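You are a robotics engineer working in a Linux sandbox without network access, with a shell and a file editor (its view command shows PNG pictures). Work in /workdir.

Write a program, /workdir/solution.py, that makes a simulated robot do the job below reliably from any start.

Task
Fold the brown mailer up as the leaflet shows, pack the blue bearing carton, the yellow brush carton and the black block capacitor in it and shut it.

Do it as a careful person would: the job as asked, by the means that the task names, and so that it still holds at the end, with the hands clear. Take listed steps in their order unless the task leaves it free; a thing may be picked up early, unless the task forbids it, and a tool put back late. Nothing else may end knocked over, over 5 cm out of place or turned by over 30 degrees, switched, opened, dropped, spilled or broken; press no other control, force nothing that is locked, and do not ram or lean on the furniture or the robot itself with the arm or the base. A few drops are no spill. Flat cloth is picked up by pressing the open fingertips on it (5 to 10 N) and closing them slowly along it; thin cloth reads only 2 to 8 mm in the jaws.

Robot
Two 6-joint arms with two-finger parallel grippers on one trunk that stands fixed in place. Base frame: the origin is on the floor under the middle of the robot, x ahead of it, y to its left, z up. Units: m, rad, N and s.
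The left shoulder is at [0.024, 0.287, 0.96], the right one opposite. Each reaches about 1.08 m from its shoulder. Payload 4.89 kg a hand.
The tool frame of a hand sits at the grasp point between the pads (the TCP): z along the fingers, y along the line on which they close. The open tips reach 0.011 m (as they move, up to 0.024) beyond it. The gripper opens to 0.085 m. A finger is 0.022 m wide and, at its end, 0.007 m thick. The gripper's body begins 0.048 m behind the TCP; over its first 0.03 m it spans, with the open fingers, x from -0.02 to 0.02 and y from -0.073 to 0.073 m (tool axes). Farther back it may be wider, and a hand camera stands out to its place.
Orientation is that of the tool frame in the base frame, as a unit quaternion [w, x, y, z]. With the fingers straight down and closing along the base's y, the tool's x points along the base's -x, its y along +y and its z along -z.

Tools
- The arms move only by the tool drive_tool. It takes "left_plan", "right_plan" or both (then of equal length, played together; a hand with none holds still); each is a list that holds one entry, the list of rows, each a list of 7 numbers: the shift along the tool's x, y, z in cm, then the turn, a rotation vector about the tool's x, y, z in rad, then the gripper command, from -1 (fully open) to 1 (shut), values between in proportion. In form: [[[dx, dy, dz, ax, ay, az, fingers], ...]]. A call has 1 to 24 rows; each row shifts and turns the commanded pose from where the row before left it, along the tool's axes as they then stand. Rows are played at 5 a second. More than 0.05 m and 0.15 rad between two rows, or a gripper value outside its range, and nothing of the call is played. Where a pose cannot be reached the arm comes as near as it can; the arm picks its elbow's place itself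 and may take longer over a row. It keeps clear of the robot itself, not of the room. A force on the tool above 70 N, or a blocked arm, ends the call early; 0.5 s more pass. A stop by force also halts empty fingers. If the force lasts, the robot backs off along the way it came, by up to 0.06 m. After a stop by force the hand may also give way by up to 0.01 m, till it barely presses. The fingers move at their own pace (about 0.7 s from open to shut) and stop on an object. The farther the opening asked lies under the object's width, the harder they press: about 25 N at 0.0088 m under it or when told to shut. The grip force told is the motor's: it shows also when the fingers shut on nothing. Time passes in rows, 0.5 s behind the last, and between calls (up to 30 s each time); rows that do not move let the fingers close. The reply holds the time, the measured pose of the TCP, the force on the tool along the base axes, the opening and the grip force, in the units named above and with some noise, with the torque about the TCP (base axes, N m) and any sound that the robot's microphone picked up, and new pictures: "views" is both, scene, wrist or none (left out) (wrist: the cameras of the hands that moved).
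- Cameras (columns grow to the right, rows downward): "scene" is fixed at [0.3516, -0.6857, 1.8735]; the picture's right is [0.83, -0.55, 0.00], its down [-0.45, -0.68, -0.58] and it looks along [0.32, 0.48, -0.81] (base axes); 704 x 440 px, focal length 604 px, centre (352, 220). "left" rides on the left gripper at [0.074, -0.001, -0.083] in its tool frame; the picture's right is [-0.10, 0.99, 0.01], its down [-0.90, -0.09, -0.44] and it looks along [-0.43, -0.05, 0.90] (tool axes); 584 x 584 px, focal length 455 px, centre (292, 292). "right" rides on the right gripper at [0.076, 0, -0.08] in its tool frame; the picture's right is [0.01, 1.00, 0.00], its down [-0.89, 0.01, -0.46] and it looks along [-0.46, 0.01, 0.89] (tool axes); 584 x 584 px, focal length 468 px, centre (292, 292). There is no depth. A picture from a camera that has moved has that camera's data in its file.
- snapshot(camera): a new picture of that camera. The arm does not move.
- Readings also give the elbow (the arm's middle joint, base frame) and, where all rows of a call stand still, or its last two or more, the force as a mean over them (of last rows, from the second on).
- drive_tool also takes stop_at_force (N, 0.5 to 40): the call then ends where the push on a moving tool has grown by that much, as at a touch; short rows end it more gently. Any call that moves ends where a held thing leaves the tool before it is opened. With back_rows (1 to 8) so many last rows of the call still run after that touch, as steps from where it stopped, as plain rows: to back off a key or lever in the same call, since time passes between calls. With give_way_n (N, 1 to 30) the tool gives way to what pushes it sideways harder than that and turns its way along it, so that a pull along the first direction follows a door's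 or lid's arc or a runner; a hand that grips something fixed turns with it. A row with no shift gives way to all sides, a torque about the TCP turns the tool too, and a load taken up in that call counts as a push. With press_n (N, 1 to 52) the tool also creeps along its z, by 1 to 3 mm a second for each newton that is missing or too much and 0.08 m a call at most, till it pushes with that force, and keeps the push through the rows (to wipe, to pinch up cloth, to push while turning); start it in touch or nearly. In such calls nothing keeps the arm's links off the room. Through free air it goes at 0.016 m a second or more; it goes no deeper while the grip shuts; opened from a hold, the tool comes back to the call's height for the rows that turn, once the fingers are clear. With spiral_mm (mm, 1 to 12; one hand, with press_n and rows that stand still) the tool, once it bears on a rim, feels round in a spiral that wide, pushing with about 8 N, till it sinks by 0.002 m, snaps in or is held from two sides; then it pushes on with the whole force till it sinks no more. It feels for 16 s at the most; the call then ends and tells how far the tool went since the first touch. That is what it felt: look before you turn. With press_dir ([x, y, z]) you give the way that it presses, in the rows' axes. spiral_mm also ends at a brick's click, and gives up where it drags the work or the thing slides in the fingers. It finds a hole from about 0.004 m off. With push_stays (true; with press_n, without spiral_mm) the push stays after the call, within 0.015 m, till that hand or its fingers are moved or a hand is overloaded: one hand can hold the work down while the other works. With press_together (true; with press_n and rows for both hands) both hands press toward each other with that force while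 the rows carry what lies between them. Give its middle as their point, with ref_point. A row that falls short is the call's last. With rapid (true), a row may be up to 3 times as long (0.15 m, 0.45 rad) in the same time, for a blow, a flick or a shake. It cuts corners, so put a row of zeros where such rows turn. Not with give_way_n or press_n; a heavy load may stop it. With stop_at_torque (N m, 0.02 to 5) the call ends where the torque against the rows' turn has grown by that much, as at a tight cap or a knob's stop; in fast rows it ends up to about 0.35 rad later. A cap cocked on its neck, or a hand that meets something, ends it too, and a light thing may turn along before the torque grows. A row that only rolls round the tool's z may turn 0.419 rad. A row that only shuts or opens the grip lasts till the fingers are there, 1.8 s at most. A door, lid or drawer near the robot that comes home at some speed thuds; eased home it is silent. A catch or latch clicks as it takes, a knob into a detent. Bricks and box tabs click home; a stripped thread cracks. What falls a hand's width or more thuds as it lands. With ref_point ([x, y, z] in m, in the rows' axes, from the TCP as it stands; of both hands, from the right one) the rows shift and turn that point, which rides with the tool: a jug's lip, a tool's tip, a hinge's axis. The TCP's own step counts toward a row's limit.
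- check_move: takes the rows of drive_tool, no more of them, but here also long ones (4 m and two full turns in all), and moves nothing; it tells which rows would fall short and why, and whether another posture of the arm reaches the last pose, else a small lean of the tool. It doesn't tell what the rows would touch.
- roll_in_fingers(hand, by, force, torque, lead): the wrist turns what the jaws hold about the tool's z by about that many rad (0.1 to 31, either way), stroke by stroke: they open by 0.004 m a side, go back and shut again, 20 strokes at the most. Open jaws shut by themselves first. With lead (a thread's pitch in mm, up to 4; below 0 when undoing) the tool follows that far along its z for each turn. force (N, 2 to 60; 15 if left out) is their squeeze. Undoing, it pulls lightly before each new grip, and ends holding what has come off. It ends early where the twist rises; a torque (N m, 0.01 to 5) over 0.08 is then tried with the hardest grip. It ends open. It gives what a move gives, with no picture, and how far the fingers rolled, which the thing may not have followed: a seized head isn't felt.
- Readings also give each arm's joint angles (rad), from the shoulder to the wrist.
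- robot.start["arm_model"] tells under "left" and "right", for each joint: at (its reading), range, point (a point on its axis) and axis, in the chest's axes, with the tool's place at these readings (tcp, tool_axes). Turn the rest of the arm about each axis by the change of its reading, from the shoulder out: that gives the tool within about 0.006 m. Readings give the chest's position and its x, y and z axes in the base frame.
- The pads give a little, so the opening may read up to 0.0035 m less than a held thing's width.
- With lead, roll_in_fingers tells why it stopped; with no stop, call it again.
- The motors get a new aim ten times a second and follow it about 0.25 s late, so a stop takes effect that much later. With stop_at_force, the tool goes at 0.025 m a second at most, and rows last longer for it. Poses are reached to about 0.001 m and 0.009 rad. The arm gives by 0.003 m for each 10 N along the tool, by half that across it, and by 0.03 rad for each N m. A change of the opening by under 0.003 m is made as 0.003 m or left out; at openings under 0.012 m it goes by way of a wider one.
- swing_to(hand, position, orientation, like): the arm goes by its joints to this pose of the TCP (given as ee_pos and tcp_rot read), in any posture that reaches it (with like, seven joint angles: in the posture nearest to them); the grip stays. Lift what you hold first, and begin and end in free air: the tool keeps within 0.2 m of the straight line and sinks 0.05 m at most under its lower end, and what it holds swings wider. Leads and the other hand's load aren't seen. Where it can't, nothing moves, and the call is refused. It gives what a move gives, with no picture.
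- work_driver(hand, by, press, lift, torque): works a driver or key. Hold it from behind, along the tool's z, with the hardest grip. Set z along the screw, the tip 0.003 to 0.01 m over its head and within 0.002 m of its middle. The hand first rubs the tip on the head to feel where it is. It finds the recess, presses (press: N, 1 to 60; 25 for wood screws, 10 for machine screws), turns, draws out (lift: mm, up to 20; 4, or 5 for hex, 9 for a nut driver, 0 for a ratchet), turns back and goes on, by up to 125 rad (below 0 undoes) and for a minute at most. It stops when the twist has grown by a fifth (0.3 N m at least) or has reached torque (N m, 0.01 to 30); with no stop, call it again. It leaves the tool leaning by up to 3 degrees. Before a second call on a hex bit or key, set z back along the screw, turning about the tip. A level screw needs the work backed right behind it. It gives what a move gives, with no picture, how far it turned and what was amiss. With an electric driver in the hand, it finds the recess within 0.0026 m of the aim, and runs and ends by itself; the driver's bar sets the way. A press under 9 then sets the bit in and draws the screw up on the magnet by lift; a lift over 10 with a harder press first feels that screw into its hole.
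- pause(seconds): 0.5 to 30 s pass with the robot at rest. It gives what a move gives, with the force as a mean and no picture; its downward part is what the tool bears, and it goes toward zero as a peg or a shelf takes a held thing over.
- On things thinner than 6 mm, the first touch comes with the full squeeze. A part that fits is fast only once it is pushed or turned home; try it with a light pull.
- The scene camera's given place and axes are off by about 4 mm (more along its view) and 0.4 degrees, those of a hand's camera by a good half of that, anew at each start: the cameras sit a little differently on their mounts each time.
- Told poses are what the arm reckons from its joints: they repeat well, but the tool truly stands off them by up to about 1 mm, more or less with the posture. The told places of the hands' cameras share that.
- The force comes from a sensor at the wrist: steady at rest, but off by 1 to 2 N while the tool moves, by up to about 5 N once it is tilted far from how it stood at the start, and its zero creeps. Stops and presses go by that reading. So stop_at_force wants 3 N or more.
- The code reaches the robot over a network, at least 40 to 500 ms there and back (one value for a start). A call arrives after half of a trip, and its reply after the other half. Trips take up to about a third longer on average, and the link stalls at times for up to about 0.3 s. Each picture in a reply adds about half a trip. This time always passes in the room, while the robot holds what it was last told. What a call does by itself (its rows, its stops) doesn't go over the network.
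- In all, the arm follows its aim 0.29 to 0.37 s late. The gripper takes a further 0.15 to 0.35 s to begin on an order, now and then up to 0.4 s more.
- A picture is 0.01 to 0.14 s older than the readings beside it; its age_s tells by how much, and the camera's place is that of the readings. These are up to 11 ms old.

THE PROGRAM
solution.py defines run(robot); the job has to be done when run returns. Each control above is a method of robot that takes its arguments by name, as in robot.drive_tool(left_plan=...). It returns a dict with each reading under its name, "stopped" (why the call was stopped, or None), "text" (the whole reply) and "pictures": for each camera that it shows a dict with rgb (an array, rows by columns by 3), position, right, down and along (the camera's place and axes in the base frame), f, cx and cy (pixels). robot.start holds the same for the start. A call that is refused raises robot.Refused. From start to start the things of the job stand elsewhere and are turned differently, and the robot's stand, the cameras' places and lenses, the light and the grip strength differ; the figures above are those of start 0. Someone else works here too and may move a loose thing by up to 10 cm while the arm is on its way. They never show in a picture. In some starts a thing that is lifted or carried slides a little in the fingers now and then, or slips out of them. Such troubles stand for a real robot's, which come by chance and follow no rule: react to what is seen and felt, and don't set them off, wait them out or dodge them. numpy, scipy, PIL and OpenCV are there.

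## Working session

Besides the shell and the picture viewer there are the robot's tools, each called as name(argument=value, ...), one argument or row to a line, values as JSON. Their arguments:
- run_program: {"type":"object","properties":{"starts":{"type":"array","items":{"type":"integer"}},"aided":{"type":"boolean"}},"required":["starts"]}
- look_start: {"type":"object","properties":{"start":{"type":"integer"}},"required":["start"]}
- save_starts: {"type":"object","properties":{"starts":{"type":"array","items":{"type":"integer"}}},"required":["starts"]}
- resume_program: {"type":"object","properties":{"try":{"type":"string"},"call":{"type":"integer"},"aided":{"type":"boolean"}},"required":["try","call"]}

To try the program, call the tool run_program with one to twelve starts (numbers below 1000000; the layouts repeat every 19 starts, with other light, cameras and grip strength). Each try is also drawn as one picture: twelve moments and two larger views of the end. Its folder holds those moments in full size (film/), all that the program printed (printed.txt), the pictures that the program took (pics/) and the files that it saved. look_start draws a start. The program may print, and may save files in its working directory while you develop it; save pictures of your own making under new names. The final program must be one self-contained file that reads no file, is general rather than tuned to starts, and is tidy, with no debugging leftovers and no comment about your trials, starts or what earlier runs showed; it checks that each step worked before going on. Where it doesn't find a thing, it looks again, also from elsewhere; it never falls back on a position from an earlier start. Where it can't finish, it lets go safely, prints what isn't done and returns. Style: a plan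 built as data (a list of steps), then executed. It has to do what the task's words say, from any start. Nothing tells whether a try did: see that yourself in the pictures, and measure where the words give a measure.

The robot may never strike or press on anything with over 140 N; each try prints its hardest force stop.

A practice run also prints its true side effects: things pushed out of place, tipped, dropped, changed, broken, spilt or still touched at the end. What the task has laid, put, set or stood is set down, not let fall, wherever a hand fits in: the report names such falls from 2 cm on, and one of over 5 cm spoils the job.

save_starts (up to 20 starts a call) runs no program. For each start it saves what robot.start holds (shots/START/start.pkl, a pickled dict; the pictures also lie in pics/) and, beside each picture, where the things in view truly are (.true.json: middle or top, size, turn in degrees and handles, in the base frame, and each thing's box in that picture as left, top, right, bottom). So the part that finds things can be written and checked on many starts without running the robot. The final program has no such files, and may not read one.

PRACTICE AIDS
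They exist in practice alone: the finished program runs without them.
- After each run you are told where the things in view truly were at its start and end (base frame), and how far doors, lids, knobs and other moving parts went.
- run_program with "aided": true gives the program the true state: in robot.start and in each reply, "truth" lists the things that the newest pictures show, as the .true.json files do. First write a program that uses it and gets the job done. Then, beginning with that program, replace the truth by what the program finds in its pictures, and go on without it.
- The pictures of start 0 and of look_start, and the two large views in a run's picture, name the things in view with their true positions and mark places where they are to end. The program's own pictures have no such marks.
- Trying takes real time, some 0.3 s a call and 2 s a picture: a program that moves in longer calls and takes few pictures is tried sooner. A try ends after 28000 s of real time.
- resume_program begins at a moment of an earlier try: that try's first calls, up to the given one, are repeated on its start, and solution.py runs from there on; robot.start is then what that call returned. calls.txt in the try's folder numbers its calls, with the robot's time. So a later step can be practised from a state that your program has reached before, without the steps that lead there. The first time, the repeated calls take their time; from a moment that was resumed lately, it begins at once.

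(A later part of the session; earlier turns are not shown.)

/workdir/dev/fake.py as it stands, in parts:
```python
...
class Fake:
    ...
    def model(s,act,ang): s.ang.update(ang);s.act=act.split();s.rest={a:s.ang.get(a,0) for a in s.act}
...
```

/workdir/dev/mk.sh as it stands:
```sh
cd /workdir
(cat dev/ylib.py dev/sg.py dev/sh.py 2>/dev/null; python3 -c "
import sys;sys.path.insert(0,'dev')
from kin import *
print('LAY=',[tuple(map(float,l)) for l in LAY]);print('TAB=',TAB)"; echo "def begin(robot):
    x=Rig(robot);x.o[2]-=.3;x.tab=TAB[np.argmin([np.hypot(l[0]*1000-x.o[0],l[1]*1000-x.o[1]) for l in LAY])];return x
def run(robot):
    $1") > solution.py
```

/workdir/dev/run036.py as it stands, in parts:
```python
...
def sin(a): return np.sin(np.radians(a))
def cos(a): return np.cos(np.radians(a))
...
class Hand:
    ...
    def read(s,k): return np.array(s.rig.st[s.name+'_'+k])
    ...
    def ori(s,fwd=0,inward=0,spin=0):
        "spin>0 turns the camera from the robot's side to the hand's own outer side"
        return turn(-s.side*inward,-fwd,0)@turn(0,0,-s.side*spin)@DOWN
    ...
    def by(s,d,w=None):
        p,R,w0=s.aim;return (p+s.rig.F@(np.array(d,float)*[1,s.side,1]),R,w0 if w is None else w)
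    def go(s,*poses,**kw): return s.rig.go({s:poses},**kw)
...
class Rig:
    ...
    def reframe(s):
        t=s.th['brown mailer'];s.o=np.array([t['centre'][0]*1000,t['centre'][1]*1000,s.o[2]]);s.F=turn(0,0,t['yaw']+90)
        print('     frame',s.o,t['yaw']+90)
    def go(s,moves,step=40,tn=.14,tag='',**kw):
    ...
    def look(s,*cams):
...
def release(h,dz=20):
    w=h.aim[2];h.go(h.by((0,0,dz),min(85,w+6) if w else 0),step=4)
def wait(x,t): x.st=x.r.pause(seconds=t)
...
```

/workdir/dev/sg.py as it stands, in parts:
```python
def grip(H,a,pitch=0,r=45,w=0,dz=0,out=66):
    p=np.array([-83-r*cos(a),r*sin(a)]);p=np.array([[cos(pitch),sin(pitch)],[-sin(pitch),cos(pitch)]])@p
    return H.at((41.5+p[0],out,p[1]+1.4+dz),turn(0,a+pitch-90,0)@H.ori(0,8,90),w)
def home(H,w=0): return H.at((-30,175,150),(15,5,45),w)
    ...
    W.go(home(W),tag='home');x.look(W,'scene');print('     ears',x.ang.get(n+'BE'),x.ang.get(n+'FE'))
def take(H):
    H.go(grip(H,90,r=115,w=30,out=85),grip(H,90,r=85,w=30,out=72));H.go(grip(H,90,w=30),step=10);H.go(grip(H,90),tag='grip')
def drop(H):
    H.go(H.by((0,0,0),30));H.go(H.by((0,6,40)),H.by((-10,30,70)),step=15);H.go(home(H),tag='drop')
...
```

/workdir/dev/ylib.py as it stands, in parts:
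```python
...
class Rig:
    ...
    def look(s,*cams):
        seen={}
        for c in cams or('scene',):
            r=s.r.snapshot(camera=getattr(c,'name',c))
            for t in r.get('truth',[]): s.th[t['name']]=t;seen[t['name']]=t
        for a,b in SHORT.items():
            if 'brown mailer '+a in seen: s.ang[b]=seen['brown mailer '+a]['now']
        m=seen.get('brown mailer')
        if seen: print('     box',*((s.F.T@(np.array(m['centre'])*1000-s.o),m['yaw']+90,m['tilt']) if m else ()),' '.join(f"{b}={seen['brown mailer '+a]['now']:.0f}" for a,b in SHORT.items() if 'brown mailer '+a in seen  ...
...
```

```bash
cd /workdir
cat >> dev/sh.py <<'E'
def upright(x,W):
    bw=x.ang.get('BW',62);o=(10,8,90)
    def B(a,up=0,w=56): return W.at((41.5+214.5*cos(a)+1.4,58,214.5*sin(a)+1.4+up),o,w,(0,-w/2,-17))
    W.go(W.at((0,150,225),(10,8,70),56),B(80,45),B(bw-4,40),B(bw-4),tag='straddle');x.look(W)
    x.model('BW:TUCK')
    W.go(*[B(a) for a in np.linspace(bw,95,16)],tag='upright');x.look(W,'scene')
    x.model(BW=91,LID=1)
    W.go(B(86),step=5);W.go(B(86,35),tag='off');x.look(W)
def wing(x,W):
    n=W.name[0].upper()+'W'
    def P(f,r=42,up=0):
        c=1.4+10.4*abs(cos(f))+11*abs(sin(f))
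        return W.at((39.5-r*sin(f)+c*cos(f),86.5+r*cos(f)+c*sin(f),113+up),(25,np.interp(f,(60,130),(10,22)),0),0,(0,0,-6))
    W.go(W.at((35,160,225),(15,10,45)),P(-12,55,50),P(-12,52),step=25,tag='behind')
    x.model(n)
    W.go(*[P(f,np.interp(f,(0,60,100,160),(52,42,38,42))) for f in range(0,161,10)],tag='swept');wait(x,5);x.look(W,'scene')
    x.model(n,**{n:88})
    W.go(*[P(f,38) for f in range(150,69,-15)],P(70,42,60),tag='back');x.look(W);x.model()
def wings(x):
    L,R=x.L,x.R
    x.model(FW=90,BW=62,RO=90,RT=90,RI=90,RFE=90,RBE=90,LO=90,LT=90,LI=90,LFE=90,LBE=90)
    L.go(home(L));take(L);x.look(L,R,'scene');upright(x,R);wing(x,R)
    R.go(R.at((-70,150,170),(0,0,60),30),tag='aside')
    drop(L)
    R.go(R.at((-70,70,140),(0,0,90),30),tag='aside')
    take(R)
    wing(x,L)
    drop(R)
def ridge(l): return np.array([41.5-79.4*sin(l),72.5+79.4*cos(l)])
def ontuck(l,t,a,n=0): return ridge(l)+a*np.array([-sin(t),cos(t)])+n*np.array([cos(t),sin(t)])
def tuck(x):
    H,W=x.L,x.R
    oh=(0,25,90);pt=(-10.4,0,0)
    def at(p,o,w,pt=(0,0,0)): return W.at((p[0],10,p[1]),o,w,pt)
    H.go(H.at((0,150,150),(10,20,45)));x.look(H,W,'scene');x.reframe()
    H.go(H.at((0,110,110),oh,54,pt),H.at((0,92,84),oh,54,pt));H.go(H.at((0,93,63),oh,54,pt),step=3,tag='hold')
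    W.go(W.at((-40,120,240),(0,0,70),40),W.at((-10,40,240),(0,0,90),40),at((40,235),(0,0,90),40),at((40,188),(0,0,90),40));W.go(W.by((0,0,0),0),tag='grip')
    W.go(*[at(ontuck(min(5,t/4),t,36),(t,0,90),0) for t in range(5,61,5)],tag='bent');wait(x,2);x.look(W,'scene')
    x.model(LID=2,TUCK=28)
    W.go(*[at(ontuck(2,t,36),(t,0,90),0) for t in (50,40,32)]);W.go(W.by((0,0,0),40));W.go(at(ontuck(2,32,85),(32,0,90),40),tag='off');x.look(W,'scene')
    t0=x.ang.get('TUCK',28)+x.ang.get('LID',2)
    def edge(l,t,up=0):
        p=ontuck(l,t,64,1.4)+[14,up] if t<90 else ontuck(l,t,50,1.4)
        return at(p,(0,0,0),0,(-10.4,0,0))
    W.go(edge(2,t0,25),edge(2,t0,8),tag='above');x.look(W)
    x.model('TUCK',LID=6)
    W.go(*[edge(np.interp(t,(t0,t0+20),(2,6)),t) for t in np.linspace(t0,125,25)],*[edge(4,t) for t in np.arange(115,50,-10)],W.at((10,10,200),(0,0,0)),tag='up');x.look(W,'scene')
    x.model(LID=3,TUCK=61)
def shut(x):
    H,W=x.L,x.R
    def jaws(A,B):
        d=B-A;return W.at((*(A+B)[:1]/2,10,(A+B)[1]/2),(np.degrees(np.arctan2(d[1],d[0])),0,90),np.hypot(*d))
    def onlid(l,b): return ontuck(l,l,-b,1.4)
    def flat(l,t,a,more):
        A=ontuck(l,t,a,1.4);return jaws(A,np.array([ridge(l)[0]+more,A[1]]))
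    def tent(l,T,a=40,b=34): return jaws(ontuck(l,l+T,a,1.4),onlid(l,b))
    W.go(flat(4,50,50,14),tag='ready')
    W.go(flat(5,70,44,10),flat(5,90,42,8),flat(7,110,42,5),step=5,tag='t1');x.look(W)
    W.go(tent(12,114,40,24),tent(18,122,40,30),tent(25,125),step=4,tag='t2');x.look(W)
    W.go(*[tent(l,125) for l in range(28,47,3)],step=4,tag='t3');x.look(W)
    W.go(*[tent(l,125) for l in range(49,59,3)],step=4,tag='t4');x.look(W)
    def push(l,f,w): B=onlid(l,34);return jaws(B-w*np.array([cos(f),sin(f)]),B)
    W.go(push(63,22,42),push(70,12,44),push(78,4,44),push(86,-3,42),push(94,-5,40),step=3,tag='t5');x.look(W)
    W.go(push(104,-5,40),step=3,tag='t6');wait(x,10);x.look(W)
    W.go(W.by((0,0,40),46),step=2);x.look(W,'scene')
    release(H,25);x.go({H:[H.by((0,20,30)),home(H,85)],W:[W.by((0,0,30)),home(W,85)]},tag='clear');wait(x,10);x.look(H,W,'scene')
def close(x): wings(x);tuck(x);shut(x)
E
sh dev/mk.sh "x=Rig(robot,(672,-84,727.7,2));x.look(x.L,x.R,'scene');close(x)";  FROM=66 python3 dev/fake.py tray close;  FROM=66 NS=[0] python3 dev/fake.py tray close | cut -c1-200| head -20; tail -1 runs/043_start0/calls.txt
```

```text
66 drop       gap 169 
67 grip       gap 168  l:FW=-1
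68 straddle   gap 95  l:FW=-1
69 upright    gap 72  l:FW=-1 l:LID=-1 l:TUCK=-1 l:LW=-1 BW:TUCK 89(256,-49) 92(255,-47) 93(255,-61) 93(256,-61) 94(256,-60) 99(252,-69) 101(235,-66) 103(237,-66) 110(245,-66) 112(248,-66) 114(250,-66
70 off        gap 73  l:FW=-1 r:TUCK=-1
71 behind     gap 103  l:FW=-1 r:TUCK=6 r:RW=5
72 swept      gap 51  l:FW=-1 RW 9(168,-129) 19(169,-130) 27(166,-131) 36(167,-132) 45(167,-134) 54(167,-136) 63(165,-136) 72(155,-133) 82(155,-134) 92(156,-136) 100(164,-118) 110(164,-121) 119(165,-1
73 back       gap 60  l:FW=-1 RW 149(155,-123) 133(165,-126) 119(165,-122) 105(164,-119) 92(156,-135)
74 aside      gap 120  l:FW=-1
75 drop       gap 136 
76 aside      gap 147 
77 grip       gap 162  r:RW=-1 r:FW=-1
78 behind     gap 126  r:FW=-1 r:RW=-1 l:TUCK=6 l:LW=5
79 swept      gap 51  r:FW=-1 r:RW=-1 LW 9(168,129) 19(169,130) 27(166,131) 36(167,132) 45(167,134) 54(167,136) 63(165,136) 72(155,133) 82(155,134) 92(156,136) 100(164,118) 110(164,121) 119(165,124) 1
80 back       gap 60  r:FW=-1 r:RW=-1 LW 149(155,123) 133(165,126) 119(165,122) 105(164,119) 92(156,135)
81 drop       gap 105  r:RW=-1
82 hold       gap 213  l:LO=-1 l:LT=-1 l:LW=4 l:LFE=-1 l:LBE=-1 l:LI=0 l:BW=1 l:FW=1
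83 grip       gap 96  l:FW=1 l:BW=1 l:LFE=-1 l:LBE=-1 l:LO=-1 l:LT=0 l:LI=0 r:TUCK=-1
84 bent       gap 91  l:FW=1 l:BW=1 l:LFE=-1 l:LBE=-1 l:LO=-1 l:LT=0 l:LI=0 r:TUCK=-1
85 off        gap 89  l:FW=1 l:BW=1 l:LFE=-1 l:LBE=-1 l:LO=-1 l:LT=0 l:LI=0 r:TUCK=-1
216 493.0 s drive_tool
```

```bash
cd /workdir && python3 - <<'E'
s=open('/workdir/dev/sg.py').read()
s=s.replace("dz=0,out=66):","dz=0,out=66,lean=8):").replace("H.ori(0,8,90),w)","H.ori(0,lean,90),w)")
s=s.replace('''def take(H):
    H.go(grip(H,90,r=115,w=30,out=85),grip(H,90,r=85,w=30,out=72));H.go(grip(H,90,w=30),step=10);H.go(grip(H,90),tag='grip')''','''def take(H,out=66,lean=8):
    H.go(grip(H,90,r=115,w=30,out=out+2*lean,lean=lean),grip(H,90,r=85,w=30,out=out+lean*.7,lean=lean));H.go(grip(H,90,w=30,out=out,lean=lean),step=10);H.go(grip(H,90,out=out,lean=lean),tag='grip')''')
open('/workdir/dev/sg.py','w').write(s)
s=open('/workdir/dev/sh.py').read()
s=s.replace("R.go(R.at((-70,70,140),(0,0,90),30),tag='aside')\n    take(R)\n    wing(x,L)\n    drop(R)","R.go(R.at((-70,55,150),(0,0,90),30),tag='aside')\n    take(R,55,0);x.look(L,R,'scene');x.reframe()\n    wing(x,L)\n    R.go(R.by((0,0,0),30));R.go(R.by((0,0,40)),R.by((-40,0,60)),R.by((-40,60,110)),step=15,tag='drop')")
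open('/workdir/dev/sh.py','w').write(s)
E
sh dev/mk.sh "x=Rig(robot,(672,-84,727.7,2));x.look(x.L,x.R,'scene');close(x)";  FROM=66 python3 dev/fake.py tray close
```

```text
79 swept      gap 27@4
```

resume_program(
  try="043_start0",
  call=216,
  aided=true,
)

```text
start 0: the program ran to its end; ended at 701 s after 91 calls; force stops 0; side effects: none; picture: runs/044_start0/film.png
truly, at the start (base frame, m): brown mailer middle [0.726, 0.012, 0.729], turned -86.0 degrees; blue bearing carton middle [0.72, -0.328, 0.745], turned 178.0 degrees; brown mailer inside top [0.73, 0.012, 0.731], turned -86.0 degrees; yellow brush carton middle [0.824, -0.337, 0.745], turned -48.0 degrees; black block capacitor middle [0.916, -0.324, 0.746], turned -79.0 degrees; brown mailer left front ear middle [0.643, 0.119, 0.729], turned to -0.0 degrees (shut 90.0, open 0.0); brown mailer left outer wall middle [0.717, 0.146, 0.729], turned to -0.0 degrees (shut 90.0, open 0.0); brown mailer left wall top middle [0.714, 0.184, 0.729], turned to -0.0 degrees (shut 90.0, open 0.0); brown mailer front wall middle [0.649, 0.007, 0.729], turned to -0.0 degrees (shut 90.0, open 0.0); brown mailer left inner wall middle [0.711, 0.222, 0.729], turned to -0.0 degrees (shut 90.0, open 0.0); brown mailer left back ear middle [0.793, 0.13, 0.729], turned to 0.0 degrees (shut 90.0, open 0.0); brown mailer back wall middle [0.803, 0.017, 0.729], turned to -0.0 degrees (shut 90.0, open 0.0); brown mailer right front ear middle [0.658, -0.106, 0.729], turned to -0.0 degrees (shut 90.0, open 0.0); brown mailer left lid wing middle [0.868, 0.134, 0.729], turned to 0.0 degrees (shut 90.0, open 0.0); order board middle [0.816, -0.325, 0.733], turned -95.0 degrees; brown mailer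 right inner wall middle [0.74, -0.198, 0.729], turned to -0.0 degrees (shut 90.0, open 0.0)
truly, at the end (base frame, m): brown mailer middle [0.673, -0.083, 0.729], turned -88.0 degrees; brown mailer left wall top middle [0.67, 0.012, 0.8], turned to 93.4 degrees (shut 90.0, open 0.0); brown mailer right wall top middle [0.676, -0.178, 0.8], turned to 93.8 degrees (shut 90.0, open 0.0); brown mailer left front ear middle [0.646, 0.011, 0.763], turned to 89.3 degrees (shut 90.0, open 0.0); brown mailer left outer wall middle [0.67, 0.015, 0.765], turned to 89.6 degrees (shut 90.0, open 0.0); brown mailer left lid wing middle [0.674, 0.003, 0.774], turned to 91.5 degrees (shut 90.0, open 0.0); brown mailer right outer wall middle [0.676, -0.182, 0.765], turned to 89.6 degrees (shut 90.0, open 0.0); brown mailer right front ear middle [0.652, -0.179, 0.763], turned to 89.3 degrees (shut 90.0, open 0.0); brown mailer right lid wing middle [0.679, -0.17, 0.774], turned to 90.9 degrees (shut 90.0, open 0.0); brown mailer left inner wall middle [0.67, 0.008, 0.765], turned to 86.0 degrees (shut 90.0, open 0.0); brown mailer right inner wall middle [0.676, -0.175, 0.765], turned to 85.6 degrees (shut 90.0, open 0.0); brown mailer lid middle [0.673, -0.083, 0.799], turned to 91.3 degrees (shut 90.0, open 0.0); brown mailer tuck flap middle [0.634, -0.084, 0.765], turned to 88.4 degrees (shut 90.0, open 0.0); brown mailer front wall middle [0.631, -0.085, 0.765], turned to 89.3 degrees (shut 90.0, open 0.0); brown mailer back wall middle [0.714, -0.082, 0.765], turned to 91.1 degrees (shut 90.0, open 0.0); order board middle [0.816, -0.325, 0.733], turned -95.0 degrees
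truly, parts that move: brown mailer left front ear turns from 90 (shut) to 0 (open) degrees: -0 at the start, -0 to 89.3 on the way, 89.3 at the end; brown mailer left outer wall turns from 90 (shut) to 0 (open) degrees: -0 at the start, -0 to 89.6 on the way, 89.6 at the end; brown mailer left wall top turns from 90 (shut) to 0 (open) degrees: -0 at the start, -0 to 93.4 on the way, 93.4 at the end; brown mailer front wall turns from 90 (shut) to 0 (open) degrees: -0 at the start, -0 to 90.1 on the way, 89.3 at the end; brown mailer left inner wall turns from 90 (shut) to 0 (open) degrees: -0 at the start, -0 to 86 on the way, 86 at the end; brown mailer left back ear turns from 90 (shut) to 0 (open) degrees: 0 at the start, 0 to 89.3 on the way, 89.3 at the end; brown mailer back wall turns from 90 (shut) to 0 (open) degrees: -0 at the start, -0 to 91.1 on the way, 91.1 at the end; brown mailer right front ear turns from 90 (shut) to 0 (open) degrees: -0 at the start, -0 to 89.3 on the way, 89.3 at the end
=90 LW=154 RW=91
back t 582.9 L[ 7.2 114. 167.9] F[0.2 0.4 1.7] w0.0 R[-42.3 -55.3 46.3] F[-0.5 -0.1 0.4] w2.9
     box [0.  0.  1.3] 2.0 0 FW=90 BW=90 LW=92 RW=91
drop t 589.5 L[ 7.4 113.9 167.8] F[0.2 0.7 1.4] w0.0 R[ -81.6 -115.5 156.5] F[-0.4 0.4 -0.9] w29.9
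     box [0.  0.  1.3] 2.0 0 LW=92 RW=91
     frame [672.  -84.  727.7] 2.0
hold t 599.7 L[ 0.9 102.1 70.9] F[-2.4 -0.6 25.6] w57.6 R[ -82. -115.4 156.8] F[-0.3 -0.1 -0.6] w29.9
grip t 606.3 L[ 0.9 102.1 70.9] F[-2. -0.6 25.9] w57.6 R[ 40.1 -10.8 187.1] F[-0.5 -1.  1.3] w2.9
bent t 609.9 L[ 1.1 102.5 70.9] F[-2.  0.1 25.6] w57.6 R[ 2.5 -9.9 170.4] F[-4.3 -1.  1.2] w3.2
     box [1.  1.  2.3] 2.0 0 FW=90 BW=90 LID=6 TUCK=52 LW=92 RW=91
off t 621.5 L[ 1.3 102.3 70.9] F[-1.7 0.4 25.3] w57.6 R[ -6. -10.7 224.5] F[-1.5 -0.5 -0.7] w40.0
     box [1.  1.  1.3] 2.0 0 FW=90 BW=90 TUCK=28 LW=92 RW=91
above t 627.0 L[ 1.3 102.3 70.8] F[-2.1 0.4 25.6] w57.6 R[ 12.2 -10.4 216.9] F[ 0.1 0.1 -0.4] w0.0
     box [1.  1.  1.3] 2.0 0 FW=90 BW=90 TUCK=28 LW=92 RW=91
up t 636.9 L[ 1.3 102.3 70.8] F[-1.7 0.6 25.4] w57.6 R[ 9.4 -10.4 200.5] F[-0.8 0.1 -0.4] w0.0
     box [1.  1.  1.3] 2.0 0 FW=90 BW=90 TUCK=60 LW=92 RW=91
ready t 642.0 L[ 1.3 102.4 70.8] F[-1.9 0.7 25.4] w57.6 R[ 24.1 -10.3 185.5] F[-0.2 0.1 -0.2] w51.8
t1 t 645.3 L[ 1.3 102.4 70.8] F[-1.8 0.7 25.3] w57.6 R[ 13.8 -10.5 140.5] F[-0.4 1.2 2.5] w44.6
     box [1.  1.  1.3] 2.0 0 FW=90 BW=90 LID=6 TUCK=99 LW=92 RW=91
t2 t 649.4 L[ 1.3 102.4 70.8] F[-1.6 -0. 25.5] w57.6 R[ 5.6 -10.4 116.5] F[ 0.4 -0.  5. ] w38.5
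     box [1.  1.  1.3] 2.0 0 FW=90 BW=91 LID=19 TUCK=121 LW=92 RW=91
t3 t 653.0 L[ 1.3 102.4 70.8] F[-1.6 0.7 25.2] w57.6 R[ -7.3 -10.4 99.9] F[-0.5 -0.6 5.1] w38.9
     box [1.  1.  1.3] 2.0 0 FW=90 BW=91 LID=40 TUCK=122 LW=92 RW=91
t4 t 655.9 L[ 1.3 102.4 70.8] F[-1.6 0.5 25.2] w57.6 R[-11.4 -10.5 89.4] F[-3.7 -0.4 6. ] w38.5
     box [1.  1.  1.3] 2.0 0 FW=90 BW=91 LID=52 TUCK=122 LW=92 RW=91
t5 t 660.7 L[ 1.3 102.4 70.8] F[-1.5 0.4 25.2] w57.6 R[-24. -10.4 74.7] F[-0.5 -0.4 3.6] w40.0
     box [1.  1.  1.3] 2.0 0 FW=89 BW=91 LID=90 TUCK=90 LW=92 RW=91
t6 t 663.2 L[ 1.4 102.4 70.8] F[-1.5 0.2 25. ] w57.6 R[-20.8 -10.4 71.6] F[ 3.1 0.1 11.3] w41.8
     box [1.  1.  1.3] 2.0 0 FW=89 BW=91 LID=92 TUCK=88 LW=92 RW=91
     box [1.  1.  1.3] 2.0 0 FW=89 BW=91 LID=91 TUCK=88 LW=92 RW=91
clear t 687.7 L[-29.9 174.7 149.9] F[0. 0.7 1.3] w85.3 R[ -29.9 -175.  150.7] F[-0.7 -0.1 -1. ] w85.3
     box [1.  1.  1.3] 2.0 0 FW=89 BW=91 LID=91 TUCK=88 LW=92 RW=91
```

```bash
cd /workdir
cat >> dev/ylib.py <<'E'
E
python3 - <<'E'
s=open('/workdir/dev/ylib.py').read()
s=s.replace("            for t in r.get('truth',[]): s.th[t['name']]=t;seen[t['name']]=t\n","            for t in r.get('truth',[]): s.th[t['name']]=t;seen[t['name']]=t\n")
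open('/workdir/dev/ylib.py','w').write(s)
E
ls runs/044_start0/pics | head -8; cat runs/044_start0/pics/$(ls runs/044_start0/pics | grep left.json | tail -1)
sh dev/mk.sh "x=begin(robot);tray(x);pack(x);close(x);print(' '*3000)"; sed -i "s/;print(' '\*3000)//" solution.py
```

```text
261_left.json
261_left.png
262_right.json
262_right.png
263_scene.json
263_scene.png
268_left.json
268_left.png
{"position": [0.5595, 0.1475, 0.9498], "right": [0.7366, 0.6609, 0.1433], "down": [0.4482, -0.6358, 0.6282], "along": [0.5064, -0.3985, -0.7647], "f": 454.6, "cx": 292.0, "cy": 292.0, "age_s": 0.113}
```

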